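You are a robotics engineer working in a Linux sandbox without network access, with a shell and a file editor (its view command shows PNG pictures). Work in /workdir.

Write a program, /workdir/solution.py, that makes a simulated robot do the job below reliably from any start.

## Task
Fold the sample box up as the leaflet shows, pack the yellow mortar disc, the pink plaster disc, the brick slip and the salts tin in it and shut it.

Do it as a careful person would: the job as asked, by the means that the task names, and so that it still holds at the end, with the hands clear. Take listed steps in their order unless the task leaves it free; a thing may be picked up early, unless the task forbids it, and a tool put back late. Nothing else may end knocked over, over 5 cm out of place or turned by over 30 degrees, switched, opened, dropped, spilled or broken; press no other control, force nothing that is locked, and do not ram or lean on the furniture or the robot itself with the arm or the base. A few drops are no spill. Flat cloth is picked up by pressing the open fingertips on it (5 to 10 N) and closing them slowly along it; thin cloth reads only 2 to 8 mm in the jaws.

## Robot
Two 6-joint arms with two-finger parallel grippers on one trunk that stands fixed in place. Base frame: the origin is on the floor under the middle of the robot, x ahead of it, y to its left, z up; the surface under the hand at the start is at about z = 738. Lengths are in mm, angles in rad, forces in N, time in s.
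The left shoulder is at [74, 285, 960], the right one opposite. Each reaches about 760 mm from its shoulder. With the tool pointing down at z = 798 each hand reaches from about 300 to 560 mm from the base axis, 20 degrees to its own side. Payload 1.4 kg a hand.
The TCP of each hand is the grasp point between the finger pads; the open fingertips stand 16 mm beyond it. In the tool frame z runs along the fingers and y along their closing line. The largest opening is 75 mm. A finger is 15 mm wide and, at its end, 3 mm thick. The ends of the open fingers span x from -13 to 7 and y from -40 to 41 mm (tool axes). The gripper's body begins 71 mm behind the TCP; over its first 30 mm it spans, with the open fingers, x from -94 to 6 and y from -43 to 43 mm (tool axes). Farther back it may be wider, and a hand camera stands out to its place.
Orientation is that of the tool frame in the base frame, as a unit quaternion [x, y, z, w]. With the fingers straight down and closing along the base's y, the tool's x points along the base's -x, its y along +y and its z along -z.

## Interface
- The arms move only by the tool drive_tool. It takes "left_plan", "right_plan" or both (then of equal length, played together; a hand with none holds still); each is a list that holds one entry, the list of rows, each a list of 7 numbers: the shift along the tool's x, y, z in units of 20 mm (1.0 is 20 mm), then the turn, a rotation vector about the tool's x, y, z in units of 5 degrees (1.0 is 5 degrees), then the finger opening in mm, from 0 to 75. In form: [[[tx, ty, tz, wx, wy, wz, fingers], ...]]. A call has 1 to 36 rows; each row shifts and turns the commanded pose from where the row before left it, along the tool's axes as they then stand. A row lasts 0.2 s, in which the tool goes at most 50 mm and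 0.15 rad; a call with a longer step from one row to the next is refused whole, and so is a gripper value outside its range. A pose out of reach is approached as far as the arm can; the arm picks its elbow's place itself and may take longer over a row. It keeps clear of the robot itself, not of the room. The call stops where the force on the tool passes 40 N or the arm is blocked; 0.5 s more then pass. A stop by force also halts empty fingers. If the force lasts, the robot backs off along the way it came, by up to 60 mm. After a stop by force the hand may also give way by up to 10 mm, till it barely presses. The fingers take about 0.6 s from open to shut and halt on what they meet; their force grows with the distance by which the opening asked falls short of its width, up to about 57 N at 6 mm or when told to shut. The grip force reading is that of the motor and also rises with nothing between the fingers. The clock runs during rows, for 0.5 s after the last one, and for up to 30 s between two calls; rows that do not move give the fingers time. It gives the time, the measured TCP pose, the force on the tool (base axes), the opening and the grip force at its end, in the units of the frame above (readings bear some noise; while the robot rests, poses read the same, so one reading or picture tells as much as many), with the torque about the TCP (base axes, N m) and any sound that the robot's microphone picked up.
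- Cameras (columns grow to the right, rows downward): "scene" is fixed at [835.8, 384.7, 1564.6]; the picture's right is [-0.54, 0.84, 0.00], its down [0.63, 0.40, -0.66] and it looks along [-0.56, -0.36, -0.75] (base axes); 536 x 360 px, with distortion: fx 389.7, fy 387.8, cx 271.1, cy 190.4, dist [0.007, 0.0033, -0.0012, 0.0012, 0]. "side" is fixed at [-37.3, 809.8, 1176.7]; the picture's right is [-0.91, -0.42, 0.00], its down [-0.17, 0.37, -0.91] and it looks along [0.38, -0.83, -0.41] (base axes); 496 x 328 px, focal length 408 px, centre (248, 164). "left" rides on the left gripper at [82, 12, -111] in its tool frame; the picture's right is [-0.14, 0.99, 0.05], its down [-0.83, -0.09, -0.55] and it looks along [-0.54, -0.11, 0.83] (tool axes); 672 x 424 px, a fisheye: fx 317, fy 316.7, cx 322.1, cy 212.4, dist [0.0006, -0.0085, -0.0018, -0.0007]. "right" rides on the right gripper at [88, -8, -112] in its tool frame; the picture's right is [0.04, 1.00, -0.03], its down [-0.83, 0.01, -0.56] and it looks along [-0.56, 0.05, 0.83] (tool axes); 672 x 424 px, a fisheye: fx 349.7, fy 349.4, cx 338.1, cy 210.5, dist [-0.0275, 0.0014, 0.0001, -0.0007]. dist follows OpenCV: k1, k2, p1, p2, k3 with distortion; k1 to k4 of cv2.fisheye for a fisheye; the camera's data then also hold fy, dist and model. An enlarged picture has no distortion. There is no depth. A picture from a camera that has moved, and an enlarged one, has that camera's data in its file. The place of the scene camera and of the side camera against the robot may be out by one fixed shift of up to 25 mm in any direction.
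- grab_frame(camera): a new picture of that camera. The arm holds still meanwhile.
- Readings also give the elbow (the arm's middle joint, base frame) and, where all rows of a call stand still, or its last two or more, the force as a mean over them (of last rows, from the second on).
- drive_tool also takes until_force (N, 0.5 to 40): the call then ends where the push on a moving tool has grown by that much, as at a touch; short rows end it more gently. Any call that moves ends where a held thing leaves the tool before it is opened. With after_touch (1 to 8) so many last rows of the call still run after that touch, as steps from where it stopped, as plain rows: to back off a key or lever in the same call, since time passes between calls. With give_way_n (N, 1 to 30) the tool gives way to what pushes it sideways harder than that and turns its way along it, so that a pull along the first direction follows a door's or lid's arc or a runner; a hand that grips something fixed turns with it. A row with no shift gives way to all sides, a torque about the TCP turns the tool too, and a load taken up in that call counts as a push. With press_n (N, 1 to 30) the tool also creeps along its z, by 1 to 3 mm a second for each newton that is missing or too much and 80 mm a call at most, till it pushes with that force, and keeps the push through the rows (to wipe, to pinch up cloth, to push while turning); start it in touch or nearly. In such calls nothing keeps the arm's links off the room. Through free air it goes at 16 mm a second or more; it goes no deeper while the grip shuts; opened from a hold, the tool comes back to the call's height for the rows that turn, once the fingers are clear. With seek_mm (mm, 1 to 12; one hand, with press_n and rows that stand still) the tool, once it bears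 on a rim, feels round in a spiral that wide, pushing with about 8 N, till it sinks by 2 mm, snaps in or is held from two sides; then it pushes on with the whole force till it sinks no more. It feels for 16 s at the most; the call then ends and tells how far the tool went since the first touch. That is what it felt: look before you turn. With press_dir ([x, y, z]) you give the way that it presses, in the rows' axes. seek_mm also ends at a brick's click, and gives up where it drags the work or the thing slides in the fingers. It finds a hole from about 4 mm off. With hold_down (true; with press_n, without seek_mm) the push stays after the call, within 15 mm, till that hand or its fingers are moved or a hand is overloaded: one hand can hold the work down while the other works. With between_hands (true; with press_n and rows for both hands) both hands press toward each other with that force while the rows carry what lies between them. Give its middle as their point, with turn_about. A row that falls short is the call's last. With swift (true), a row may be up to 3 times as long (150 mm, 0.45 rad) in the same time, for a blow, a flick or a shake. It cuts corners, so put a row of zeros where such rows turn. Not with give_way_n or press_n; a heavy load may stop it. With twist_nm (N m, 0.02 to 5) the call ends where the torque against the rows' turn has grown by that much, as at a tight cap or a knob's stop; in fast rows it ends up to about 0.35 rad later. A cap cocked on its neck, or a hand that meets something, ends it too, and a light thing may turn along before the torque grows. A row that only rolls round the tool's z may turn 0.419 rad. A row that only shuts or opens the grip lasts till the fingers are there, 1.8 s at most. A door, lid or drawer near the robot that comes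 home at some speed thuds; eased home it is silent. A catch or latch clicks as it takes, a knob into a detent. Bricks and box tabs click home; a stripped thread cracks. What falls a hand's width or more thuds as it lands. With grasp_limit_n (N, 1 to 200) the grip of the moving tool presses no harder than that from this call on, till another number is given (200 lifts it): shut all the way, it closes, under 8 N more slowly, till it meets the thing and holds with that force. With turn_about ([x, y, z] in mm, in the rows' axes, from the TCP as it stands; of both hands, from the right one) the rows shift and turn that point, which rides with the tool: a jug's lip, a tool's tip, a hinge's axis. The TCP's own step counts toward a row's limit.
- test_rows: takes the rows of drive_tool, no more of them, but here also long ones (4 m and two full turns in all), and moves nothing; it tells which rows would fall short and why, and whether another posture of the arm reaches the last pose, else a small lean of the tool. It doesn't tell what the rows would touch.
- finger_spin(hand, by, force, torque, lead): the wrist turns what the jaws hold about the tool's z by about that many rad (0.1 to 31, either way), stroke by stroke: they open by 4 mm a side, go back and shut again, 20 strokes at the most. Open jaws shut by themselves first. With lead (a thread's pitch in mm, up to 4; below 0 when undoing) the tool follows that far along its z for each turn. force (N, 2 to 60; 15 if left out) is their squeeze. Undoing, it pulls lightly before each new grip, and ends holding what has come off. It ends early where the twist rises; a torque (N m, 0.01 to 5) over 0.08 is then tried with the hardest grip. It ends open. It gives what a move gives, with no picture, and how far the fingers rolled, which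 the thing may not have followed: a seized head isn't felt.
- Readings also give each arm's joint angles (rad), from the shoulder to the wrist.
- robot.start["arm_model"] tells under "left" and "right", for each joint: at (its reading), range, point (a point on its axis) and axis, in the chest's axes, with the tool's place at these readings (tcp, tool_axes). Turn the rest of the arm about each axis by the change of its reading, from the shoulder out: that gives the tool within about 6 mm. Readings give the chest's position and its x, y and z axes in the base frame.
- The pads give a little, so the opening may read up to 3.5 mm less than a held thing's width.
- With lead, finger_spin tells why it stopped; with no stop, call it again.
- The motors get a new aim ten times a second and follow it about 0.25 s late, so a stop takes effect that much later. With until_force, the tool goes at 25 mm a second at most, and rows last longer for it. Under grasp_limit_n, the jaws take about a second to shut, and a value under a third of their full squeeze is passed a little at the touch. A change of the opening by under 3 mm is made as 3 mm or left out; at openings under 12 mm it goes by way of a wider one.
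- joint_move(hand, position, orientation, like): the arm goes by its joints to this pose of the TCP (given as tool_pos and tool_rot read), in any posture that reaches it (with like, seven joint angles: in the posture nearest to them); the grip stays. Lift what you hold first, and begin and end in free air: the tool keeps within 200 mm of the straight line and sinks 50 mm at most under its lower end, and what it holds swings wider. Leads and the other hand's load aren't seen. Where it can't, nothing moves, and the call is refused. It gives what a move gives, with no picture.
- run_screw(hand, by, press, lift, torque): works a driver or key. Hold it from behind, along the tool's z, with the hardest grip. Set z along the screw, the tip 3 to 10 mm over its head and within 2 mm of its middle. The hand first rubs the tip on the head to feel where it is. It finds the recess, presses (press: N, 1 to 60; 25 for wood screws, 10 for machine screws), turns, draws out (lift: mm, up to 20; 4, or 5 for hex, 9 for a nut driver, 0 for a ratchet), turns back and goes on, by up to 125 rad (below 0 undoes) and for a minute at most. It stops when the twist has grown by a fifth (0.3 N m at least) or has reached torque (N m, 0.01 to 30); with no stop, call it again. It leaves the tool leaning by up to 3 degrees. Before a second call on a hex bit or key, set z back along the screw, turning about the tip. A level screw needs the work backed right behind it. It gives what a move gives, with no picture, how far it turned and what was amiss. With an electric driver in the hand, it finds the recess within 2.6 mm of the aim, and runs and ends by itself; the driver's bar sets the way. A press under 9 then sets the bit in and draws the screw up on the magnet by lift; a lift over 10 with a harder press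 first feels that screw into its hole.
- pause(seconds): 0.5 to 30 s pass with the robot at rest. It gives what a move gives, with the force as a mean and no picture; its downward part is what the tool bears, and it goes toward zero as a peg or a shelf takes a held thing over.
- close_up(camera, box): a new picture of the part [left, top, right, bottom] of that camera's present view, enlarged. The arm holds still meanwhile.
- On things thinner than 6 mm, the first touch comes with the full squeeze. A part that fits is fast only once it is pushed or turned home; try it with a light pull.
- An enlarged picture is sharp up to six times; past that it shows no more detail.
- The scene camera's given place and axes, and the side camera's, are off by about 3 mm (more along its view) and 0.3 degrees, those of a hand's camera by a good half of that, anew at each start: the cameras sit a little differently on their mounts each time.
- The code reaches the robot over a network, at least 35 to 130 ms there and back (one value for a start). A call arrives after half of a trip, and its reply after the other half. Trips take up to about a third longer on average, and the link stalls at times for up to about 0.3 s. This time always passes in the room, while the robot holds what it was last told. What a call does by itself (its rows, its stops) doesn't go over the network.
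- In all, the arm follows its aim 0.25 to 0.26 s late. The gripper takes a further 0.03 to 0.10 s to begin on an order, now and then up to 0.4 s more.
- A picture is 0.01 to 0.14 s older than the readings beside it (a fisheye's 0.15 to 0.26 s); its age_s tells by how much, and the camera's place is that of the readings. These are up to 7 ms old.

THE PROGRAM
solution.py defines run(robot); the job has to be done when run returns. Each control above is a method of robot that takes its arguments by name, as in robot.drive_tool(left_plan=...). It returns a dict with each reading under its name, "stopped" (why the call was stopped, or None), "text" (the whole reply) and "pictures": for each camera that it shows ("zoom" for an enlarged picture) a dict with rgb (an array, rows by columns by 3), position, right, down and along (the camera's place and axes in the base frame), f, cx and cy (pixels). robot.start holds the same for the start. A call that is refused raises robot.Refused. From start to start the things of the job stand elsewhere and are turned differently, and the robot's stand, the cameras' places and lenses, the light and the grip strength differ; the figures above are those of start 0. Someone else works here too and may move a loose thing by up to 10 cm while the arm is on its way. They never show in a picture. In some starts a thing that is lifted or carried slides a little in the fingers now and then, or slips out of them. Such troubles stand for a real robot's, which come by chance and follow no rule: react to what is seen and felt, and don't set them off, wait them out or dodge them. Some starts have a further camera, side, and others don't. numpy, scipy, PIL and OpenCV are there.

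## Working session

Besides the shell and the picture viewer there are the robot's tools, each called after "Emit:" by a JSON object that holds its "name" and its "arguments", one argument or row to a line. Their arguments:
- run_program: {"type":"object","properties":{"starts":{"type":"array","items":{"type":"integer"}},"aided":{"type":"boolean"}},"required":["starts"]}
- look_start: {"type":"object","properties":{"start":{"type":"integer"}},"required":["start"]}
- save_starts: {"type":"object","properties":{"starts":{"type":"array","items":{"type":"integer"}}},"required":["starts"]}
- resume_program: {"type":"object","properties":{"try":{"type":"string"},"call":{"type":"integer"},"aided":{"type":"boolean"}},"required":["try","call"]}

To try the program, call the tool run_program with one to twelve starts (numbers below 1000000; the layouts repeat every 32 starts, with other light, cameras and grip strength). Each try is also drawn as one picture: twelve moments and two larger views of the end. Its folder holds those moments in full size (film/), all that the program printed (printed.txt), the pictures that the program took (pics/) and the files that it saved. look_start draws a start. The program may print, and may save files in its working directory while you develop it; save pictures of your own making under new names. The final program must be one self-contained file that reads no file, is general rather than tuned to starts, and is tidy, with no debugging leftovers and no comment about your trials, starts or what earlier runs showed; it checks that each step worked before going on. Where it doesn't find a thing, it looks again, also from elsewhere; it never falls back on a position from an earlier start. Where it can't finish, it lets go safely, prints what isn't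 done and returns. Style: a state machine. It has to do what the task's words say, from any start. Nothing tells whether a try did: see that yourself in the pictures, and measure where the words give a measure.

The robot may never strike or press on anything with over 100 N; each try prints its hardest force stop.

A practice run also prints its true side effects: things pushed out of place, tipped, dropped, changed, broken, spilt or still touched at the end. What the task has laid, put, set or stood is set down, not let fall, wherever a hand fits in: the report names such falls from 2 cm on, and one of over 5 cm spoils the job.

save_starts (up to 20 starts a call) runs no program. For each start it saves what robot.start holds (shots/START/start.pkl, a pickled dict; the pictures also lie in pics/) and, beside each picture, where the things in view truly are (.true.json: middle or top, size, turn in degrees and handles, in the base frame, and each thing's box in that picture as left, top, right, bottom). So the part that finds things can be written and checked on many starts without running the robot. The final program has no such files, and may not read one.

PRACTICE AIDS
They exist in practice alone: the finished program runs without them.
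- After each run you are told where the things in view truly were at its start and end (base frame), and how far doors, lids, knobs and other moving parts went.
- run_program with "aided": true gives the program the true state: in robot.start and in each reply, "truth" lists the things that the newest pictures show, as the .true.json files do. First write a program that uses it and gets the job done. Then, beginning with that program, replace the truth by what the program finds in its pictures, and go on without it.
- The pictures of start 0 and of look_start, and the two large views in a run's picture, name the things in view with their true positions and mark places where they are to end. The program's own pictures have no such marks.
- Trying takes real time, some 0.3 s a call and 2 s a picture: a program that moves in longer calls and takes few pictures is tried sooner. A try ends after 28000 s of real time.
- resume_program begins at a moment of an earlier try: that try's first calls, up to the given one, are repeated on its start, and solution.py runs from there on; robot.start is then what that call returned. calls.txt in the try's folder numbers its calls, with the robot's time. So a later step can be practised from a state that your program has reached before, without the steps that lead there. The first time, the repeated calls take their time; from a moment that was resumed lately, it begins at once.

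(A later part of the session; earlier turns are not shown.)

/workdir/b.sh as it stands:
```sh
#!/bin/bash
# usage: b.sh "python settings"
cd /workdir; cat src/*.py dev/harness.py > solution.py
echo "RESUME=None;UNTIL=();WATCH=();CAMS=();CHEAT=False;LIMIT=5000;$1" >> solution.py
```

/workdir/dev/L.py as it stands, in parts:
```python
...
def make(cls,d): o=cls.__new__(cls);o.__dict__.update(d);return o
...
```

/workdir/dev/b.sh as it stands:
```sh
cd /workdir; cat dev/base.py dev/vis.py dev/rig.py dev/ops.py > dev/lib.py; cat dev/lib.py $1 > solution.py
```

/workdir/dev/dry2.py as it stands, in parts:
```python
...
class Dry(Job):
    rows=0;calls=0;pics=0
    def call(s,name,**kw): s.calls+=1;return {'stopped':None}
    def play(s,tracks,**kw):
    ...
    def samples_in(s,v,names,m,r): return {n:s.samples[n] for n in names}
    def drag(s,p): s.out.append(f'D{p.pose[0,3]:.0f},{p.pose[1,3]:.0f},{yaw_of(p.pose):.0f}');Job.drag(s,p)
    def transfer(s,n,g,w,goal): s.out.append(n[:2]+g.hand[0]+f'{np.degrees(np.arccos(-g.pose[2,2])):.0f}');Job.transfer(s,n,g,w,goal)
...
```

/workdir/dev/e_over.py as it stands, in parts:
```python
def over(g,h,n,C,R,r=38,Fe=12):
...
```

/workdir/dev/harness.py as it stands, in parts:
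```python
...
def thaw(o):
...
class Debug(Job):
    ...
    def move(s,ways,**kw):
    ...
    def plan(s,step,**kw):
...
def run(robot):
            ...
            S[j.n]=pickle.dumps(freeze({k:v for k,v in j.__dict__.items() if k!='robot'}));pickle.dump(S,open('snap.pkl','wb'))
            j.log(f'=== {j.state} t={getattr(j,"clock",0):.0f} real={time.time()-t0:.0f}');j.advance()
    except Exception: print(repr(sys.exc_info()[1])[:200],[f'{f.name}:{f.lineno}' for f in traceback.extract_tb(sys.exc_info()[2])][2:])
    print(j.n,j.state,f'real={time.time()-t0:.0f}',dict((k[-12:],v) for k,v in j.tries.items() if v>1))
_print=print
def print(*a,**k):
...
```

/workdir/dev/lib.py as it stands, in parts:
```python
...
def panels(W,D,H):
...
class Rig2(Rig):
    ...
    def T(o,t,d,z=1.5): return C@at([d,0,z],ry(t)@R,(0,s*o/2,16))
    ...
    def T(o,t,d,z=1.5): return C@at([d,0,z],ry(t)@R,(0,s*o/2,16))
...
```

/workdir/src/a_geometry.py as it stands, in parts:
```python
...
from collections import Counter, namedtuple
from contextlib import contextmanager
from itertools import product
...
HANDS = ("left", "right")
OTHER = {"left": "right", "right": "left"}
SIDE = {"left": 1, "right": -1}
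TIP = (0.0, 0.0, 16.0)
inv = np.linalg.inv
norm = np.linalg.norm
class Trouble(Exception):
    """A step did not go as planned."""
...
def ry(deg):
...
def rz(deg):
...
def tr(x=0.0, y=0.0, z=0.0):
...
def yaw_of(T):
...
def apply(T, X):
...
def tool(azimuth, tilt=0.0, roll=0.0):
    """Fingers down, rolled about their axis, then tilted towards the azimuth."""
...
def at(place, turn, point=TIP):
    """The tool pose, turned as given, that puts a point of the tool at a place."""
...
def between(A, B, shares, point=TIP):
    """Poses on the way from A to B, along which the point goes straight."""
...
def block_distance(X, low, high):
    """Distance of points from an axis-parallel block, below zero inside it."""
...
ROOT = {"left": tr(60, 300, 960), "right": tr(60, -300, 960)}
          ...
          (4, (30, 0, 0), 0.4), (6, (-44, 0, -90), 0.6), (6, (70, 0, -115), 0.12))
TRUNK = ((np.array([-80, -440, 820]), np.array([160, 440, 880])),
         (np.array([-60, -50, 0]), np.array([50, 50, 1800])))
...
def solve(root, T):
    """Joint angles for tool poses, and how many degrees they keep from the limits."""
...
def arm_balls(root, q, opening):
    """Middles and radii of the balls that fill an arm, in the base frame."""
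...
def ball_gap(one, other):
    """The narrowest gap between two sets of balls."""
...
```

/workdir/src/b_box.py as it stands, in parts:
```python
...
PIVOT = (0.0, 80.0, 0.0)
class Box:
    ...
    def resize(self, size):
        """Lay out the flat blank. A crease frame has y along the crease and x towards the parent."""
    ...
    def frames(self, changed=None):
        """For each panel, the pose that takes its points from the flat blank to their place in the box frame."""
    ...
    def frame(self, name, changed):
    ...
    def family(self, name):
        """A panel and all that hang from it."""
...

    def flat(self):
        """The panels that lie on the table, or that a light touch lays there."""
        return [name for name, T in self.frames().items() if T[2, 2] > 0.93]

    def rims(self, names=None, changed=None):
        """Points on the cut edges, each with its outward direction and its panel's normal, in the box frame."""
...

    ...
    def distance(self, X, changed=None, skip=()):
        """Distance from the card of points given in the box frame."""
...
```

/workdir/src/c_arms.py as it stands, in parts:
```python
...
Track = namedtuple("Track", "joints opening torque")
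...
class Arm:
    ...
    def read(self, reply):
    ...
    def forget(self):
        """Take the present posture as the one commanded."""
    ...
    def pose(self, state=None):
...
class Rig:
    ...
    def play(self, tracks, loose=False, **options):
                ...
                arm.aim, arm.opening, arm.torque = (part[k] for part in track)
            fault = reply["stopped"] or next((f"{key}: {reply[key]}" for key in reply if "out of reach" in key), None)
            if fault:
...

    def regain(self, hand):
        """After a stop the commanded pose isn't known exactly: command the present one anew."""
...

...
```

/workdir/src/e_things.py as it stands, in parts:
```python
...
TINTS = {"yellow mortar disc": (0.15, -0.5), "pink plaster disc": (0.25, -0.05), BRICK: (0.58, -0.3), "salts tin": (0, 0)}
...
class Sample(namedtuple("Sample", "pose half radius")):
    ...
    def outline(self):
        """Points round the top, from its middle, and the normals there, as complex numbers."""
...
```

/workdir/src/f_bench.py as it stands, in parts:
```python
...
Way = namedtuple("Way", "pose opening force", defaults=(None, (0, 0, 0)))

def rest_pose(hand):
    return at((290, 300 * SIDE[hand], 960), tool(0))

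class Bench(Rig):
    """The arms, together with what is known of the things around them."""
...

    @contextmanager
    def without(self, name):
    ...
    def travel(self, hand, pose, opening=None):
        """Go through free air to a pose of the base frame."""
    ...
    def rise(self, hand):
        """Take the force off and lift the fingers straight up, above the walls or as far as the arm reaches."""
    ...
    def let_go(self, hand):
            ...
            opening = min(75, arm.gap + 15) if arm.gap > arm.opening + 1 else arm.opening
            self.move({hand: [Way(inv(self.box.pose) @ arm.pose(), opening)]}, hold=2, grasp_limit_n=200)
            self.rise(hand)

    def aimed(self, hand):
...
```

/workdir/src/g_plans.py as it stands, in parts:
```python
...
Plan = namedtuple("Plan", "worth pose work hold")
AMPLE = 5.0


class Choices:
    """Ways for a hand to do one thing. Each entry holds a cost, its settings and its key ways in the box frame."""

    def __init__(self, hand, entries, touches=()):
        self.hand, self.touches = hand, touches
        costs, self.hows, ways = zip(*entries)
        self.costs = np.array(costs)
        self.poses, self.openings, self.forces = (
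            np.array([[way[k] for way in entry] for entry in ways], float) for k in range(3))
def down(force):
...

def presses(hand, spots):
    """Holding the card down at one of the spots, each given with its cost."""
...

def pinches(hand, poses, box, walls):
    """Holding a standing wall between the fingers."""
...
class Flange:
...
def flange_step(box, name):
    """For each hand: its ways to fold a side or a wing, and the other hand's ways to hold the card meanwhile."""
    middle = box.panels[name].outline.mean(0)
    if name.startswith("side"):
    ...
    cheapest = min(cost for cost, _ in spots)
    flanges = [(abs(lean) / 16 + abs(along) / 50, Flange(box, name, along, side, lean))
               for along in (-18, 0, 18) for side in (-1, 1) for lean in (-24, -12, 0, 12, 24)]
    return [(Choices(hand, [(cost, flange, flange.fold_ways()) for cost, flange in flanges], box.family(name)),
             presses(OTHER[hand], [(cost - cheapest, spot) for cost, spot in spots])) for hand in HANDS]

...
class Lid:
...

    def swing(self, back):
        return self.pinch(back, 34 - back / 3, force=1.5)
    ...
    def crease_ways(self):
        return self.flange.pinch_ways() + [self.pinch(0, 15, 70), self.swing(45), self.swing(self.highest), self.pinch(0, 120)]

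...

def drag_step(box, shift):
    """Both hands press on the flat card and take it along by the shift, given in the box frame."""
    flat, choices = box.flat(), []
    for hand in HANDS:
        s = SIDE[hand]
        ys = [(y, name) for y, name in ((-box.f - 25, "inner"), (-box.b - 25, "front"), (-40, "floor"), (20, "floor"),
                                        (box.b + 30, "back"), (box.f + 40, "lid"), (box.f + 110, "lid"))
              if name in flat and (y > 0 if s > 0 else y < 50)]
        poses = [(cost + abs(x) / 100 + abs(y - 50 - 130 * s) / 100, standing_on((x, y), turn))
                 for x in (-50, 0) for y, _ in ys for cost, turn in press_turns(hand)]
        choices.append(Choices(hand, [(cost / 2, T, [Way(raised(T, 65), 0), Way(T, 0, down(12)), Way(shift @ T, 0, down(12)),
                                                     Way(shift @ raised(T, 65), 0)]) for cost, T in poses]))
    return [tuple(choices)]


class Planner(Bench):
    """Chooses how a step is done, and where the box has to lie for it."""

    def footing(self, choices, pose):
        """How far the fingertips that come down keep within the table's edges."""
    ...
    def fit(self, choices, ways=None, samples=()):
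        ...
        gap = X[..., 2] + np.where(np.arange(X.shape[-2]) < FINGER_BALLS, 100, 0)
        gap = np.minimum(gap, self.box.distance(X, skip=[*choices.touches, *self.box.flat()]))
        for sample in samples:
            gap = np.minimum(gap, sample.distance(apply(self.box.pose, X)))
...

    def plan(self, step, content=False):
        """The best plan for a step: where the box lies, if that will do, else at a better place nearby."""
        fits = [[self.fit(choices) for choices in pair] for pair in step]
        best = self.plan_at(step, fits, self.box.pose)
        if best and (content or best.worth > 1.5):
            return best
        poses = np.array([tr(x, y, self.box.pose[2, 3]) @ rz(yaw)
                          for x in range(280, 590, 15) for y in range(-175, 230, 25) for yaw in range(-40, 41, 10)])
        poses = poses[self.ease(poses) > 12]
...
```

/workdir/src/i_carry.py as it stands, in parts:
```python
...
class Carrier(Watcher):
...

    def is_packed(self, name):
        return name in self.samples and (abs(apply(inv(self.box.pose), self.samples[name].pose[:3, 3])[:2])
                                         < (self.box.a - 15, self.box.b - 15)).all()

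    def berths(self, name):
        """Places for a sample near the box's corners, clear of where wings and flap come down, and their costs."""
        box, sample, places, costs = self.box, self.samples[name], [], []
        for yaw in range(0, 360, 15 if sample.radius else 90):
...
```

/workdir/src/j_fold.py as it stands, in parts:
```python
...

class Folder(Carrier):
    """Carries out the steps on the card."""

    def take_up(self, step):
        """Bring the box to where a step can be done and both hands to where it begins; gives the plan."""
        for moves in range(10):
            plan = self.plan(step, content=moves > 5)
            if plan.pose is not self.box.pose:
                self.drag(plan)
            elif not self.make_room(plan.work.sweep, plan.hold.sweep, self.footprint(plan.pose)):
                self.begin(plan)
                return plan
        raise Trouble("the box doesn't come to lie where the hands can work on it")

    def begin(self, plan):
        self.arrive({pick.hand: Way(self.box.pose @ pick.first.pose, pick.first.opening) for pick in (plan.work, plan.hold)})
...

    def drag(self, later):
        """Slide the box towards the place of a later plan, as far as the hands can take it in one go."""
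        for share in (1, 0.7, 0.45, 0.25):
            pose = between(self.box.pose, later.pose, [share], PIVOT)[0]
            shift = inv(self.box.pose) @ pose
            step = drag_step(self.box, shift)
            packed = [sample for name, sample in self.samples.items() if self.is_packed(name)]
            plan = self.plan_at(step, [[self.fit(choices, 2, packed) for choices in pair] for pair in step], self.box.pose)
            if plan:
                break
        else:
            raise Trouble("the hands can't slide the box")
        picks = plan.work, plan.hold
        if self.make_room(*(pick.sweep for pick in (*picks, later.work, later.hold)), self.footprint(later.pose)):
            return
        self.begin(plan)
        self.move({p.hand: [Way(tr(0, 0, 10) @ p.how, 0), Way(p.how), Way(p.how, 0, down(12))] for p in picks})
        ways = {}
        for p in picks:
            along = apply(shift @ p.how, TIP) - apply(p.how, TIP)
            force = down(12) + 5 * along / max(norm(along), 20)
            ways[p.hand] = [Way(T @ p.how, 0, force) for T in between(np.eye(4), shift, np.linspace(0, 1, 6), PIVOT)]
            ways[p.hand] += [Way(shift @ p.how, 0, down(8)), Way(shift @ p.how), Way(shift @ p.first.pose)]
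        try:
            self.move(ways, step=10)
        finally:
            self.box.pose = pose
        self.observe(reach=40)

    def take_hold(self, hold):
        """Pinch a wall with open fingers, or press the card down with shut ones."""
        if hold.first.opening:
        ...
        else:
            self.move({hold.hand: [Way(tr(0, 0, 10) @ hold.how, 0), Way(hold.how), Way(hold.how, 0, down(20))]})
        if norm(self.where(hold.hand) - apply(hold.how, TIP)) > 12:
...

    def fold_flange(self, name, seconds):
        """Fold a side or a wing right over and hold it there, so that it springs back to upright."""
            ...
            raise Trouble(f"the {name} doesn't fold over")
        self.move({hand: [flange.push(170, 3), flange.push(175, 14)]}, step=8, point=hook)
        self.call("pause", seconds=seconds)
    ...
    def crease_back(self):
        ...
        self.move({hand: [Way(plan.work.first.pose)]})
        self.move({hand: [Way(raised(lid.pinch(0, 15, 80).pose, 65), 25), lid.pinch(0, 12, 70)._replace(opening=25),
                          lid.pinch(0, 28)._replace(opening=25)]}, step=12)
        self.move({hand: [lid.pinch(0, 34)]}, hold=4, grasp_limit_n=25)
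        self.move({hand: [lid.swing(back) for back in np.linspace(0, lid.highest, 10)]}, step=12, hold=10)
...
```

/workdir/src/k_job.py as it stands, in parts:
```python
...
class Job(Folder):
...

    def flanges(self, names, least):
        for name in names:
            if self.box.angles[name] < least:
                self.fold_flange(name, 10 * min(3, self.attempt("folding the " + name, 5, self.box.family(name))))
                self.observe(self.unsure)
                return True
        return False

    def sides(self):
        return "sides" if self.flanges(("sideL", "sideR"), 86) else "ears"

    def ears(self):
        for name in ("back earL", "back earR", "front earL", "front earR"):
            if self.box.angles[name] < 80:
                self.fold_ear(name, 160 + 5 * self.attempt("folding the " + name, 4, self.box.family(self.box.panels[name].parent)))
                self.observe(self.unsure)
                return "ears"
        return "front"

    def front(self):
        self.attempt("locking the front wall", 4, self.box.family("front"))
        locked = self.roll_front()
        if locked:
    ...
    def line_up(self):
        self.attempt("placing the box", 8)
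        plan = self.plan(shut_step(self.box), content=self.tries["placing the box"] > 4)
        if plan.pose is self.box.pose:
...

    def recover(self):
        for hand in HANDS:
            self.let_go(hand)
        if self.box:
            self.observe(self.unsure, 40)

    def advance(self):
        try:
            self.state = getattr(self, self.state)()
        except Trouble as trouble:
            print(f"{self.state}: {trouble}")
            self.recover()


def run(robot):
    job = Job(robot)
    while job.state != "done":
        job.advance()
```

```bash
cd /workdir && grep '##' runs/062_start1/log.txt; cat > dev/t.py <<'E'
exec(open('dev/L.py').read());import re
for h,Q,t in pickle.load(open('runs/062_start1/body.pkl','rb')):
    m=re.search(r'short: rows? (\d+).*?: (.*?);',t);q=solve(ROOT[h],Q)[0];X,r=arm_balls(ROOT[h],q,75.);g=block_distance(X,*TRUNK[0])-r
    if m and 'body' in m[2] and int(m[1])>5:
        k=int(m[1]);b=g[k].argmin();print(h[0],'hit',b,X[k,b].round(),int(r[b]),int(g[k,b]),end=' | ')
    elif not m:
        k,b=np.unravel_index(g.argmin(),g.shape)
        if g[k,b]<30: print(h[0],'FREE',b,X[k,b].round(),int(g[k,b]),end=' | ')
E
python3 dev/t.py
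```

```text
195 ## (0, 0, 6, array([30.,  0.,  0.])) [18.7 -0.5] -1
197 ## (0, 0, 6, array([ 0., 30.,  0.])) [ 0.8 17.4] 1
199 ## (0, 0, 6, array([-30., -30.,   0.])) [-13.9 -14.6] 0
202 ## (0, 0, 15, array([30.,  0.,  0.])) [15.8  0.4] 0
204 ## (0, 0, 15, array([ 0., 30.,  0.])) [ 1.3 24.7] 0
206 ## (0, 0, 15, array([-30., -30.,   0.])) [-23.4 -25.3] 0
209 ## (0, 75, 6, array([30.,  0.,  0.])) [16.8  0.1] 0
211 ## (0, 75, 6, array([ 0., 30.,  0.])) [ 1.4 18.4] 0
213 ## (0, 75, 6, array([-30., -30.,   0.])) [-13.6 -13.6] 0
216 ## (0, 75, 15, array([30.,  0.,  0.])) [18.7 -0.5] 0
218 ## (0, 75, 15, array([ 0., 30.,  0.])) [ 1.3 24.7] 1
220 ## (0, 75, 15, array([-30., -30.,   0.])) [-23.2 -22.9] 0
223 ## (15, 0, 6, array([30.,  0.,  0.])) [15.8  0.1] -1
225 ## (15, 0, 6, array([ 0., 30.,  0.])) [-0.3 12.6] 0
l hit 52 [164. 182. 794.] 26 0 | l hit 32 [171. 113. 812.] 13 0 | l hit 52 [ 92. 225. 891.] 26 -14 | l hit 52 [164. 260. 857.] 26 -22 | l hit 52 [129.  32. 880.] 26 -25 | l hit 52 [164.  65. 812.] 26 -16 | l hit 32 [174. 112. 794.] 13 16 | l hit 52 [169. 225. 791.] 26 4 | l hit 52 [178. 224. 860.] 26 -7 | l hit 52 [176. 148. 865.] 26 -10 | l hit 52 [ 92. 129. 887.] 26 -19 | l hit 52 [173. 219. 859.] 26 -13 | l FREE 14 [188. -14. 860.] 14 | l hit 55 [189. 225. 891.] 42 -10 | l hit 52 [174.  96. 844.] 26 -12 | l hit 47 [179.  28. 876.] 32 -12 | l hit 52 [179.  64. 837.] 26 -6 | l hit 52 [163. 305. 798.] 26 -3 | l hit 52 [177. -84. 851.] 26 -9 | l hit 36 [169. 138. 798.] 18 5 | l hit 55 [190. 171. 903.] 42 -4 | l hit 26 [167. 249. 829.] 8 -1 | l hit 52 [106. 216. 894.] 26 -11 | l hit 52 [167. 117. 839.] 26 -18 | l hit 11 [174. 243. 817.] 10 4 | l hit 52 [101. 148. 898.] 26 -7 | l hit 29 [165. -53. 878.] 10 -5 | l hit 52 [165. 140. 844.] 26 -21 | l hit 46 [188. 138. 823.]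 32 -4 | l hit 52 [167. 328. 847.] 26 -18 | l hit 14 [171.  47. 842.] 13 -1 | l hit 52 [171. 204. 849.] 26 -14 | l hit 52 [175. 167. 818.] 26 -10 | l hit 0 [159. 139. 834.] 4 -5 | l hit 52 [162. 221. 844.] 26 -24 | l hit 52 [141. 152. 883.] 26 -22 | l hit 52 [149. 296. 867.] 26 -37 | l hit 52 [162. 171. 794.] 26 0 | l hit 52 [ 55. 137. 874.] 26 -32 | l hit 11 [169. 265. 873.] 10 0 | l hit 52 [129.  40. 902.] 26 -3 | l hit 52 [181.  89. 831.] 26 -5 | l hit 0 [165. 200. 814.] 4 3 | l hit 52 [101. 141. 881.] 26 -24 | l hit 17 [176. 363. 798.] 13 14 | l hit 52 [131. 129. 904.] 26 -2 | l hit 34 [161.  -8. 883.] 13 -9 | l FREE 52 [ 186. -109.  911.] 14 | l hit 32 [179. 179. 842.] 13 5 | l hit 29 [161.  45. 871.] 10 -8 | r hit 47 [192. -59. 815.] 32 0 | r hit 52 [168. -54. 808.] 26 -11 | r hit 52 [ 161. -129.  796.] 26 -2 | r hit 29 [ 170. -248.  827.] 10 0 | r hit 32 [169. -73. 847.] 13 -4 | r hit 14 [ 170. -195.  846.] 13 -3 | r hit 16 [ 165. -244.  878.] 13 -7 | r hit 17 [171.  42. 817.] 13 -1 | r hit 38 [ 185. -151.  823.] 18 7 | r hit 52 [154. -41. 872.] 26 -31 | r hit 52 [  66. -154.  898.] 26 -8 | r hit 32 [172. -70. 852.] 13 0 | r hit 17 [167. -83. 815.] 13 -4 | r hit 52 [ 159. -114.  825.] 26 -27 | r hit 52 [ 168. -195.  826.] 26 -18 | r hit 52 [166. -13. 850.] 26 -19 | r hit 14 [175. -86. 825.] 13 2 | r hit 52 [179. -26. 836.] 26 -6 | r hit 52 [ 160. -153.  782.] 26 12 | r hit 52 [ 98. -22. 888.] 26 -18 | r hit 52 [  92. -206.  884.] 26 -22 | r hit 29 [ 169. -213.  814.] 10 1 | r hit 14 [165. -47. 870.] 13 -7 | r hit 47 [190.  48. 828.] 32 -1 | r hit 0 [ 160. -242.  834.] 4 -4 | r hit 52 [ 164. -256.  836.] 26 -22 | r hit 46 [191. -68. 841.] 32 0 | r hit 52 [ 167. -264.  858.] 26 -18 | r hit 38 [167. -51. 794.] 18 8 | r hit 32 [169. -48. 864.] 13 -3 | r hit 14 [ 164.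 -113.  851.] 13 -8 | r hit 32 [ 167. -209.  870.] 13 -5 | r hit 29 [166. -65. 827.] 10 -4 | r hit 54 [189. -62. 885.] 36 -6 | r hit 52 [178.   8. 837.] 26 -7 | r FREE 52 [182.  41. 810.] -2 | r hit 52 [  81. -140.  897.] 26 -9 | r hit 52 [170.  -9. 839.] 26 -16 | r hit 17 [169. -77. 860.] 13 -4 | r hit 52 [ 177. -220.  806.] 26 -3 | r FREE 32 [ 185. -165.  853.] 12 | r hit 32 [ 171. -127.  844.] 13 -2 | r FREE 52 [173. 102. 885.] -11 | r hit 26 [ 170. -220.  828.] 8 1 | r hit 32 [ 162. -259.  854.] 13 -10 | r hit 14 [173.  18. 861.] 13 0 | r hit 32 [ 167. -172.  861.] 13 -5 | r hit 52 [170. -45. 812.] 26 -13 | r hit 14 [166.  40. 877.] 13 -6 | r hit 47 [193.  29. 800.] 32 6 | r hit 52 [171.  19. 877.] 26 -15 | r hit 47 [191.  85. 851.] 32 -1 | r hit 52 [ 171. -134.  843.] 26 -15 | r hit 52 [ 175. -157.  846.] 26 -11 | r hit 32 [ 170. -297.  836.] 13 -3 | r hit 52 [ 180. -187.  820.] 26 -6 | 
```

```bash
cd /workdir && cat >> dev/L.py <<'E'
exec(open('/workdir/dev/harness.py').read().split('class Debug')[0])
def snap(run,n=None):
    S=pickle.load(open(f'/workdir/runs/{run}/snap.pkl','rb'));j=Job.__new__(Job);j.__dict__.update(thaw(pickle.loads(S[n or max(S)])));return j
def data(run):
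    f=open(f'/workdir/runs/{run}/data.pkl','rb')
    while True:
        try: d=pickle.load(f)
        except Exception: return
        d['arms']=thaw(d['arms']);d['box']=thaw(d['box']);d['samples']=thaw(d['samples'])
        d['views']=[make(View,{**v,'arm':d['arms'][v['arm']],'rgb':cv2.imdecode(v['rgb'],1),'blocked':cv2.imdecode(v['blocked'],0)}) for v in d['views']];yield d
E
sed -i "1s/.*/exec(open('\/workdir\/dev\/L.py').read())/" dev/dry2.py
cat > dev/t.py <<'E'
exec(open('dev/L.py').read())
j=snap('061_start1',71)
for x,y,a in ((362,195,8),(365,153,6),(357,150,5)):
    j.box.pose=tr(x,y,j.box.pose[2,3])@rz(a);p=j.plan(flange_step(j.box,'sideL'),True);X,r=p.work.sweep;g=block_distance(X,*TRUNK[0])-r
    print(p.work.hand,[(divmod(int(k),63),X[k].round(),int(g[k])) for k in np.argsort(g)[:3]])
E
python3 dev/t.py
```

```text
left [((6, 32), array([181., 167., 805.]), 12), ((6, 33), array([185., 142., 806.]), 15), ((6, 34), array([188., 117., 807.]), 18)]
right [((1, 17), array([194., 159., 847.]), 21), ((1, 16), array([197., 136., 837.]), 23), ((1, 15), array([200., 113., 827.]), 26)]
right [((1, 17), array([186., 159., 847.]), 13), ((1, 16), array([189., 136., 837.]), 15), ((1, 15), array([191., 113., 827.]), 18)]
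```

```bash
cd /workdir && cat > dev/t.py <<'E'
exec(open('dev/L.py').read())
j=snap('061_start1',71)
for x,y,a in ((362,195,8),(365,153,6),(357,150,5)):
    j.box.pose=tr(x,y,j.box.pose[2,3])@rz(a);p=j.plan(flange_step(j.box,'sideL'),True);X,r=p.work.sweep;g=block_distance(X,TRUNK[0][0]-(0,0,200),TRUNK[0][1])-r
    print(p.work.hand,[(divmod(int(k),63),X[k].round(),int(g[k])) for k in np.argsort(g)[:3]])
    X,r=p.hold.sweep;print('   between',ball_gap(p.work.sweep,p.hold.sweep))
import re
for h,Q,t in pickle.load(open('runs/062_start1/body.pkl','rb')):
    m=re.search(r'short: rows? (\d+).*?: (.*?);',t);q=solve(ROOT[h],Q)[0];X,r=arm_balls(ROOT[h],q,75.)
    k=int(m[1]) if m else len(q)
    if k>6:
        Y=X[5:k].reshape(-1,3);R=np.resize(r,len(Y));u=(Y[:,0]-R<150)&(Y[:,2]<840)&(R!=26)
        if u.any(): i=np.flatnonzero(u)[(Y[u,2]+R[u]).argmax()];print(Y[i].round(),R[i],end=' | ')
E
python3 dev/t.py
```

```text
left [((6, 32), array([181., 167., 805.]), 8), ((6, 33), array([185., 142., 806.]), 11), ((6, 29), array([183., 169., 786.]), 12)]
   between 21.34229026912689
right [((6, 17), array([164.,  90., 761.]), -9), ((6, 16), array([166.,  65., 759.]), -7), ((6, 15), array([167.,  40., 757.]), -5)]
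   between 40.345433815913566
right [((6, 17), array([157.,  89., 761.]), -15), ((6, 16), array([158.,  64., 760.]), -14), ((6, 15), array([160.,  39., 758.]), -13)]
   between 40.3454338159103
[163. 159. 779.] 13.0 | [150. 201. 757.] 11.0 | [167. 159. 774.] 18.0 | [155. 183. 758.] 13.0 | [ 158. -148.  752.] 13.0 | [162.  -5. 765.] 13.0 | [155.  50. 770.] 11.0 | [166. -58. 786.] 18.0 | [157. -55. 770.] 13.0 | [154. -17. 774.] 11.0 | [163. -15. 730.] 18.0 | [164.  75. 771.] 18.0 | 
```

```bash
cd /workdir && cat > dev/ed.py <<'E'
import glob
def F(k): return glob.glob(f'/workdir/src/{k}_*.py')[0] if len(k)==1 else k
def sub(k,a,b):
    f=F(k);s=open(f).read();assert a in s,(f,a);open(f,'w').write(s.replace(a,b,1))
def span(k,a,b,new):
    """replace from the start of a up to (not including) b"""
    f=F(k);s=open(f).read();i=s.index(a);j=s.index(b,i+1) if b else len(s);open(f,'w').write(s[:i]+new+s[j:])
E
python3 - <<'E'
exec(open('/workdir/dev/ed.py').read())
sub('a','np.array([-80, -440, 820]), np.array([160, 440, 880])','np.array([-80, -440, 740]), np.array([166, 440, 880])')
span('c','            fault = reply["stopped"]','    def regain','''            if reply["stopped"]:
                aims = {hand: (arm.aim, arm.opening, arm.torque) for hand, arm in self.arms.items()}
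                for arm in self.arms.values():
                    arm.forget()
                if not (loose and "held thing left" in reply["stopped"]):
                    raise Trouble(reply["stopped"])
                self.play({hand: Track(*(np.array([part] * 3) for part in aim)) for hand, aim in aims.items()})
            for hand in tracks:
                if f"{hand} hand out of reach" in reply["text"]:
                    self.arms[hand].adrift = True
                    raise Trouble(f"the {hand} hand fell short of its way")

''')
sub('g','''    """Ways for a hand to do one thing. Each entry holds a cost, its settings and its key ways in the box frame."""

    def __init__(self, hand, entries, touches=()):
        self.hand, self.touches = hand, touches''','''    """Ways for a hand to do one thing. Each entry holds a cost, its settings and its key ways in the box frame.

    The hand may touch the named panels, and has to keep clear of the others also at the given changes of their angles.
    """

    def __init__(self, hand, entries, touches=(), changes=()):
        self.hand, self.touches, self.changes = hand, touches, changes''')
span('g','def presses(','def pinches','''def presses(hand, spots, changes=()):
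    """Holding the card down at one of the spots, each given with its cost."""
    poses = [(cost + extra, standing_on(spot, turn)) for cost, spot in spots for extra, turn in press_turns(hand)]
    return Choices(hand, [(cost, T, [Way(raised(T, 70), 0), Way(T, 0, down(PRESS))]) for cost, T in poses], (), changes)


''')
sub('g','AMPLE = 5.0\n','AMPLE = 5.0\nPRESS = 26.0\n')
span('g','    middle = box.panels[name].outline.mean(0)','    flanges = [','''    sx = np.sign(box.panels[name].outline[0, 0])
    if name.startswith("side"):
        ys = [(cost, s * (box.b - inset)) for s in (-1, 1) for cost, inset in ((0.5, 13), (0, 28))]
    else:
        ys = [(0.5, box.f + 13), (0, box.f + 28)]
    spots = [(cost + abs(x + 10) / 80, (sx * x, y)) for x in (-45, -10, 15) for cost, y in ys]
''')
sub('g','presses(OTHER[hand], [(cost - cheapest, spot) for cost, spot in spots])','presses(OTHER[hand], spots, [{name: angle} for angle in (90, 130, 170)])')
sub('g','[self.pinch(0, 15, 70), self.swing(45)','[self.approach(60), self.approach(14), self.swing(45)')
sub('g','    def swing(self','''    def approach(self, z):
        return Way(raised(self.pinch(0, 0, self.box.w + 25).pose, z), 25)

    def swing(self''')
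span('g','def drag_step','class Planner','''def drag_step(box, shift):
    """One hand takes the box along by the shift, by a wall or else by pressing on its floor; the other keeps away."""
    step = []
    for hand, s in SIDE.items():
        holds = []
        for wall in box.walls():
            for along, tilt, azimuth in product((-45, 0, 45), (0, 18, 34), (0, 180)):
                place = at((0.5 + 3 * (wall == "front"), along, box.H - 28), tool(azimuth - 90, tilt))
                holds.append((abs(along) / 90 + tilt / 40, box.panels[wall].crease @ place, 45, 0))
        holds = holds or [(abs(x) / 100 + abs(y - 60) / 100 + abs(tilt) / 20, standing_on((x, y), tool(-s * azimuth, tilt)), 0, 15)
                          for x, y, azimuth, tilt in product((-50, 0, 50), (-50, 0, 60), (0, 45, 90), (-15, 0, 15, 30))]
        ways = [(cost, T, [Way(move @ P, opening, down(force * (P is T))) for move in (np.eye(4), shift)
                           for P in (raised(T, box.H + 20), T)]) for cost, T, opening, force in holds]
        rests = [(azimuth / 30, None, [Way(inv(box.pose) @ rest_pose(OTHER[hand], azimuth), 75)]) for azimuth in (0, 25)]
        step.append((Choices(hand, ways, [name for wall in box.walls() for name in box.family(wall)]), Choices(OTHER[hand], rests)))
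    return step


''')
span('f','def rest_pose','class Bench','''def rest_pose(hand, outward=0.0):
    return ROOT[hand] @ rz(SIDE[hand] * outward) @ at((230, 0, 0), tool(0))


''')
sub('b','    def rims(','''    def walls(self):
        """The walls that stand."""
        return [name for name in ("sideL", "sideR", "front") if abs(self.angles[name] - 90) < 20]

    def rims(''')
sub('b','''    def flat(self):''','''    def flat(self, changed=None):''')
sub('b','self.frames().items() if T[2, 2] > 0.93','self.frames(changed).items() if T[2, 2] > 0.93')
sub('g','''        gap = np.minimum(gap, self.box.distance(X, skip=[*choices.touches, *self.box.flat()]))
''','''        for changed in ({}, *choices.changes):
            gap = np.minimum(gap, self.box.distance(X, changed, [*choices.touches, *self.box.flat(changed)]))
''')
sub('g','''    def plan(self, step, content=False):
        """The best plan for a step: where the box lies, if that will do, else at a better place nearby."""
        fits = [[self.fit(choices) for choices in pair] for pair in step]
''','''    def fits(self, step, ways=None):
        packed = [sample for name, sample in self.samples.items() if self.is_packed(name)]
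        return [[self.fit(choices, ways, packed) for choices in pair] for pair in step]

    def handiest(self, names, make_step):
        """Of the named panels, the one that is best folded where the box lies."""
        plans = [self.plan_at(step, self.fits(step), self.box.pose) for step in (make_step(self.box, name) for name in names)]
        return names[np.argmax([plan.worth if plan else -99 for plan in plans])]

    def plan(self, step, content=False):
        """The best plan for a step: where the box lies, if that will do, else at a better place nearby."""
        fits = self.fits(step)
''')
sub('g','''        poses = np.array([tr(x, y, self.box.pose[2, 3]) @ rz(yaw)
                          for x in range(280, 590, 15) for y in range(-175, 230, 25) for yaw in range(-40, 41, 10)])''','''        yaws = range(-30, 31, 10) if self.box.walls() else [yaw_of(self.box.pose)]
        poses = np.array([tr(x, y, self.box.pose[2, 3]) @ rz(yaw)
                          for x, y, yaw in product(range(295, 560, 15), range(-175, 230, 25), yaws)])''')
sub('g','best.worth > 1.5','best.worth > 0.5')
s=open(F('i')).read();i=s.index('    def is_packed');j=s.index('    def berths');open(F('i'),'w').write(s[:i]+s[j:])
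sub('f','    @contextmanager','''    def is_packed(self, name):
        """Whether a sample lies between the box's walls."""
        if name not in self.samples or "front" not in self.box.walls():
            return False
        return (abs(apply(inv(self.box.pose), self.samples[name].pose[:3, 3])[:2]) < (self.box.a, self.box.b - 15)).all()

    @contextmanager''')
sub('f','''            self.move({hand: [Way(inv(self.box.pose) @ arm.pose(), opening)]}, hold=2, grasp_limit_n=200)
            self.rise(hand)''','''            with suppress(Trouble):
                self.move({hand: [Way(inv(self.box.pose) @ arm.pose(), opening)]}, hold=2, grasp_limit_n=200)
                self.rise(hand)''')
sub('a','import contextmanager','import contextmanager, suppress')
span('j','    def take_up','    def begin','''    def take_up(self, step):
        """Bring the box to where a step can be done and both hands to where it begins; gives the plan."""
        for moves in range(12):
            plan = self.plan(step, content=moves > 0)
            if plan.pose is not self.box.pose:
                self.drag(plan)
            elif not self.make_room(plan.work.sweep, plan.hold.sweep, self.footprint(plan.pose)):
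                self.begin(plan)
                return plan
        raise Trouble("the box doesn't come to lie where the hands can work on it")

''')
span('j','    def drag(','    def take_hold','''    def drag(self, later):
        """Slide the box to the place of a later plan, in as many goes as that takes."""
        for _ in range(8):
            left = inv(self.box.pose) @ later.pose
            if norm(left[:3, 3]) < 7 and (abs(yaw_of(left)) < 4 or not self.box.walls()):
                return
            for share in (1, 0.7, 0.45, 0.25):
                shift = between(np.eye(4), left, [share], PIVOT)[0] if self.box.walls() else tr(*share * left[:3, 3])
                pull = shift if self.box.walls() else tr(*shift[:3, 3] / FOLLOWING)
                step = drag_step(self.box, pull)
                plan = self.plan_at(step, self.fits(step, 2), self.box.pose)
                if plan:
                    break
            else:
                raise Trouble("the hands can't slide the box")
            if not self.make_room(plan.work.sweep, later.work.sweep, later.hold.sweep, self.footprint(later.pose)):
                self.slide(plan, pull, shift)

    def slide(self, plan, pull, shift):
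        hand, pose = plan.work.hand, plan.work.how
        self.begin(plan)
        self.take_hold(plan.work, 15)
        force = np.zeros(3) if self.box.walls() else down(15) + 6 * pull[:3, 3] / norm(pull[:3, 3])
        self.move({hand: [Way(T @ pose, 0, force) for T in between(np.eye(4), pull, np.linspace(0, 1, 6), PIVOT)]
                   + [Way(pull @ pose, 0, force * (0, 0, 0.5))]}, step=8)
        self.move({hand: [Way(pull @ pose, min(plan.work.first.opening, 30))]}, hold=2)
        self.rise(hand)
        self.place_box(self.box.pose @ shift)
        self.observe(self.box.walls(), 30)

''')
sub('j','class Folder','# The share of a finger\'s way by which flat card follows it.\nFOLLOWING = 0.7\n\n\nclass Folder')
sub('j','def take_hold(self, hold):','def take_hold(self, hold, force=PRESS):')
sub('j','Way(hold.how, 0, down(20))','Way(hold.how, 0, down(force))')
sub('f','    @contextmanager','''    def place_box(self, pose):
        """Note a new place of the box, and so of what lies in it."""
        for name in filter(self.is_packed, TINTS):
            self.samples[name] = self.samples[name]._replace(pose=pose @ inv(self.box.pose) @ self.samples[name].pose)
        self.box.pose = pose

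    @contextmanager''')
span('j','    def fold_flange','        self.move({hand: [flange.push(170','''    def swing_over(self, hand, flange, angle):
        """Catch a raised panel with the outer finger and feel it round its crease, till it has nearly turned over."""
        width, hook, extra = flange.width, flange.hook, 0
        x, _, z = np.maximum(apply(ry(angle), (-width, 0, 0)) + down(14), (-width, 0, -1))
        self.move({hand: [flange.hook_at((-width - 8, 0, z + 9)), flange.hook_at((-width - 8, 0, z), down(2 * (z < 1))),
                          flange.hook_at((x, 0, z), (4 if angle < 30 else 1, 0, 0))]}, step=8, point=hook, grasp_limit_n=200)
        for _ in range(22):
            x, _, z = apply(inv(flange.crease), self.where(hand, hook))
            flank = 10 if x < -1 else 0
            before, angle = angle, np.degrees(np.arctan2(z + flank, -x))
            if angle > 150:
                return
            extra = np.clip(extra + (1 if angle < before + 5 else -0.5), 0, 4)
            turn = ry(angle + 18)
            force = apply(turn, (np.interp(angle, (22, 62), (5 + extra, 0)), 0, 3 + extra))
            place = apply(turn, (-width if flank else 12 - width, 0, 0)) + down(flank)
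            self.move({hand: [flange.hook_at(place, force)]}, step=6, point=hook)
        raise Trouble("the panel doesn't fold over")

    def fold_flange(self, name, seconds):
        """Fold a side or a wing right over and hold it there, so that it springs back to upright."""
        plan = self.take_up(flange_step(self.box, name))
        hand, flange, hook = plan.work.hand, plan.work.how, plan.work.how.hook
        self.take_hold(plan.hold)
        if self.box.angles[name] < 10:
            self.pinch_up(hand, flange)
        else:
            self.move({hand: [flange.hook_at((-flange.width - 8, 0, 65))]})
        self.swing_over(hand, flange, max(self.box.angles[name], 14))
''')
span('j','        self.move({hand: [Way(raised(lid.pinch(0, 15, 80)','        self.move({hand: [lid.pinch(0, 34)]','''        self.travel(hand, self.box.pose @ lid.approach(60).pose, 25)
        self.move({hand: [lid.approach(14), lid.pinch(0, 28)._replace(opening=25)]}, step=12)
''')
span('k','    def flanges','    def front(','''    def flanges(self, names, least):
        """Fold one of the panels that lean out too far. Tells whether there was one."""
        names = [name for name in names if self.box.angles[name] < least]
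        if names:
            name = self.handiest(names, flange_step)
            self.fold_flange(name, 10 * min(3, self.attempt("folding the " + name, 5, self.box.family(name))))
            self.observe(self.unsure)
        return bool(names)

    def sides(self):
        return "sides" if self.flanges(("sideL", "sideR"), 84) else "ears"

    def ears(self):
        names = [name for name, angle in self.box.angles.items() if "ear" in name and angle < 80]
        if not names:
            return "front"
        name = self.handiest(names, ear_step)
        self.fold_ear(name, 160 + 5 * self.attempt("folding the " + name, 4, self.box.family(self.box.panels[name].parent)))
        self.observe(self.unsure)
        return "ears"

''')
span('k','    def recover','def run','''    def recover(self):
        self.attempt("recovering", 20, self.unsure)
        for hand in HANDS:
            self.let_go(hand)
        if self.box:
            self.observe(self.unsure, 40)
        return self.interrupted

    def advance(self):
        try:
            self.state = getattr(self, self.state)()
        except Trouble as trouble:
            print(f"{self.state}: {trouble}")
            if self.state != "recover":
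                self.interrupted, self.state = self.state, "recover"


''')
sub('k','content=self.tries["placing the box"] > 4','content=self.tries["placing the box"] > 1')
sub('dev/dry2.py',"return {'stopped':None}","return {'stopped':None,'text':''}")
sub('dev/dry2.py',"    def drag(s,p): s.out.append(f'D{p.pose[0,3]:.0f},{p.pose[1,3]:.0f},{yaw_of(p.pose):.0f}');Job.drag(s,p)","    def slide(s,p,*a): Job.slide(s,p,*a);P=s.box.pose;s.out.append(f'{\"D\" if s.box.walls() else \"FLAT\"}{p.work.hand[0]}{P[0,3]:.0f},{P[1,3]:.0f},{yaw_of(P):.0f}')\n    def where(s,h,point=TIP): return apply(s.aimed(h),point)")
sub('dev/harness.py',"j.advance()\n","j.advance()\n            if j.tries['recovering']>=MAXREC and j.state!='recover': break\n")
sub('b.sh','LIMIT=5000;','LIMIT=5000;MAXREC=3;')
E
(timeout 560 python3 dev/dry2.py 0 1 2 3 4 5 > /tmp/a.txt 2>&1 &  timeout 560 python3 dev/dry2.py 10 11 12 13 14 15 > /tmp/b.txt 2>&1; wait); cat /tmp/a.txt /tmp/b.txt
```

```text
GiveUp('packing failed 16 times') ['pack:81', 'attempt:23']
0 66s rows2855 calls379 pics81 SU SI pir0 SI Dl385,125,10 SI EA EA EA EA Dl460,125,-0 EA FR Dl430,75,-0 BA WI Dl400,100,-0 WI Dl430,125,10 WI LI PA brr10 PA yer10 PA pir0 PA pir0 PA pir0 PA pir0 PA pir0 PA pir0 PA pir0 PA pir0 PA pir0 PA pir0 PA pir0 PA pir0 PA pir0 PA pir0 PA
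1 72s rows3039 calls329 pics82 SU SI brr10 FLATl370,175,17 SI Dl400,200,0 SI EA EA EA Dl460,175,-0 EA EA FR pir0 Dl430,75,-0 BA WI Dl355,25,-10 WI Dl400,75,0 WI LI PA brr46 PA yer10 PA pir0 PA sar0 PA SH FI
GiveUp('packing failed 16 times') ['pack:81', 'attempt:23']
2 81s rows3081 calls399 pics85 SU SI brr0 FLATl430,125,-1 SI yer0 Dl370,75,-0 SI EA EA EA sar0 Dl460,75,0 EA EA FR BA WI Dl385,75,0 WI WI LI Dl445,25,0 LI PA brr10 PA yer10 PA sar0 PA pir46 PA pir0 PA pir0 PA pir0 PA pir0 PA pir0 PA pir0 PA pir0 PA pir0 PA pir0 PA pir0 PA pir0 PA pir0 PA
3 67s rows3314 calls349 pics84 SU SI yer0 pir0 brr10 sar0 FLATl400,25,19 SI Dl385,25,20 SI EA EA EA Dl355,50,10 EA Dl445,50,-0 EA FR BA WI Dl400,75,-0 WI Dl445,75,10 WI LI PA brr0 PA yer10 PA pir10 PA sar30 PA SH FI
4 68s rows3164 calls344 pics80 SU SI yer0 pir0 brr0 sar0 FLATl415,100,9 SI Dl385,150,10 SI EA EA EA EA Dl460,100,0 EA FR BA WI Dl355,25,-10 WI Dl400,100,-0 WI LI PA brr10 PA yer10 PA pir0 PA sar30 PA SH FI
GiveUp('packing failed 16 times') ['pack:81', 'attempt:23']
5 68s rows3127 calls393 pics88 SU SI SI sar0 Dl400,25,20 SI EA EA EA Dl460,25,-0 EA pir0 Dl355,25,-0 EA FR Dl385,25,-0 BA WI Dr460,-100,-0 WI Dr430,-125,10 WI LI PA brr0 PA yer10 PA pir10 PA sar0 PA sar0 PA sar0 PA sar0 PA sar0 PA sar0 PA sar0 PA sar0 PA sar0 PA sar0 PA sar0 PA sar0 PA sar0 PA
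Trouble('the left hand finds no clear way') ['pack:89', 'draw_near:26', 'draw_near:141', 'arrive:27', 'travel:121', 'route:111']
10 70s rows2657 calls294 pics75 SU SI sar0 SI brr30 Dl400,200,20 SI EA EA Dl460,175,0 EA Dl370,125,-0 EA EA FR BA Dl370,25,-0 WI Dl355,25,-10 WI Dl430,25,10 WI LI PA brr10 PA pir10 PA sar10 PA RAKEye
GiveUp('packing failed 16 times') ['pack:81', 'attempt:23']
11 52s rows2999 calls383 pics83 SU SI SI Dl370,125,10 SI EA EA EA yer20 Dl460,125,10 EA EA FR BA WI Dl460,25,20 WI Dl370,25,-10 WI LI Dl460,25,-0 LI PA brr0 PA yer10 PA pir10 PA sar38 PA sar0 PA sar0 PA sar0 PA sar0 PA sar0 PA sar0 PA sar0 PA sar0 PA sar0 PA sar0 PA sar0 PA sar0 PA
12 40s rows3007 calls332 pics85 SU SI brr0 SI Dl370,125,10 SI EA EA EA Dl460,125,10 EA Dl475,225,0 EA FR Dl385,100,0 BA Dl385,25,0 WI Dl370,-0,-10 WI Dl400,-50,10 WI LI PA brr10 PA yer10 PA pir38 PA sar10 PA SH FI
13 44s rows3411 calls358 pics88 SU SI yer0 SI pir0 brr0 Dl333,206,-10 Dl317,184,-10 Dl312,178,-10 SI EA EA EA sar20 Dl460,150,-0 EA EA FR Dl430,75,0 BA WI Dl355,-0,-10 WI Dl430,-25,10 WI LI PA brr0 PA yer10 PA pir10 PA sar30 PA SH FI
14 41s rows3314 calls356 pics88 SU SI yer20 pir0 brr46 sar0 FLATl450,-39,51 FLATr415,-175,51 SI SI EA EA EA Dr475,-150,-0 EA Dr370,-150,-0 EA FR BA WI Dr385,-175,-0 WI Dr310,-175,-20 WI LI Dr460,-175,-0 LI PA brr0 PA yer10 PA pir10 PA sar30 PA SH FI
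15 65s rows3108 calls340 pics80 SU SI yer0 pir0 brr0 sar0 FLATl430,150,7 SI Dl385,100,10 SI EA EA EA EA Dl460,100,0 EA FR BA WI Dl460,-75,0 WI Dr430,-75,10 WI LI PA brr10 PA yer10 PA pir10 PA sar10 PA SH FI
```

```bash
cd /workdir && ./b.sh "CHEAT=True;UNTIL=('pack',)"
```

```text
(no output)
```

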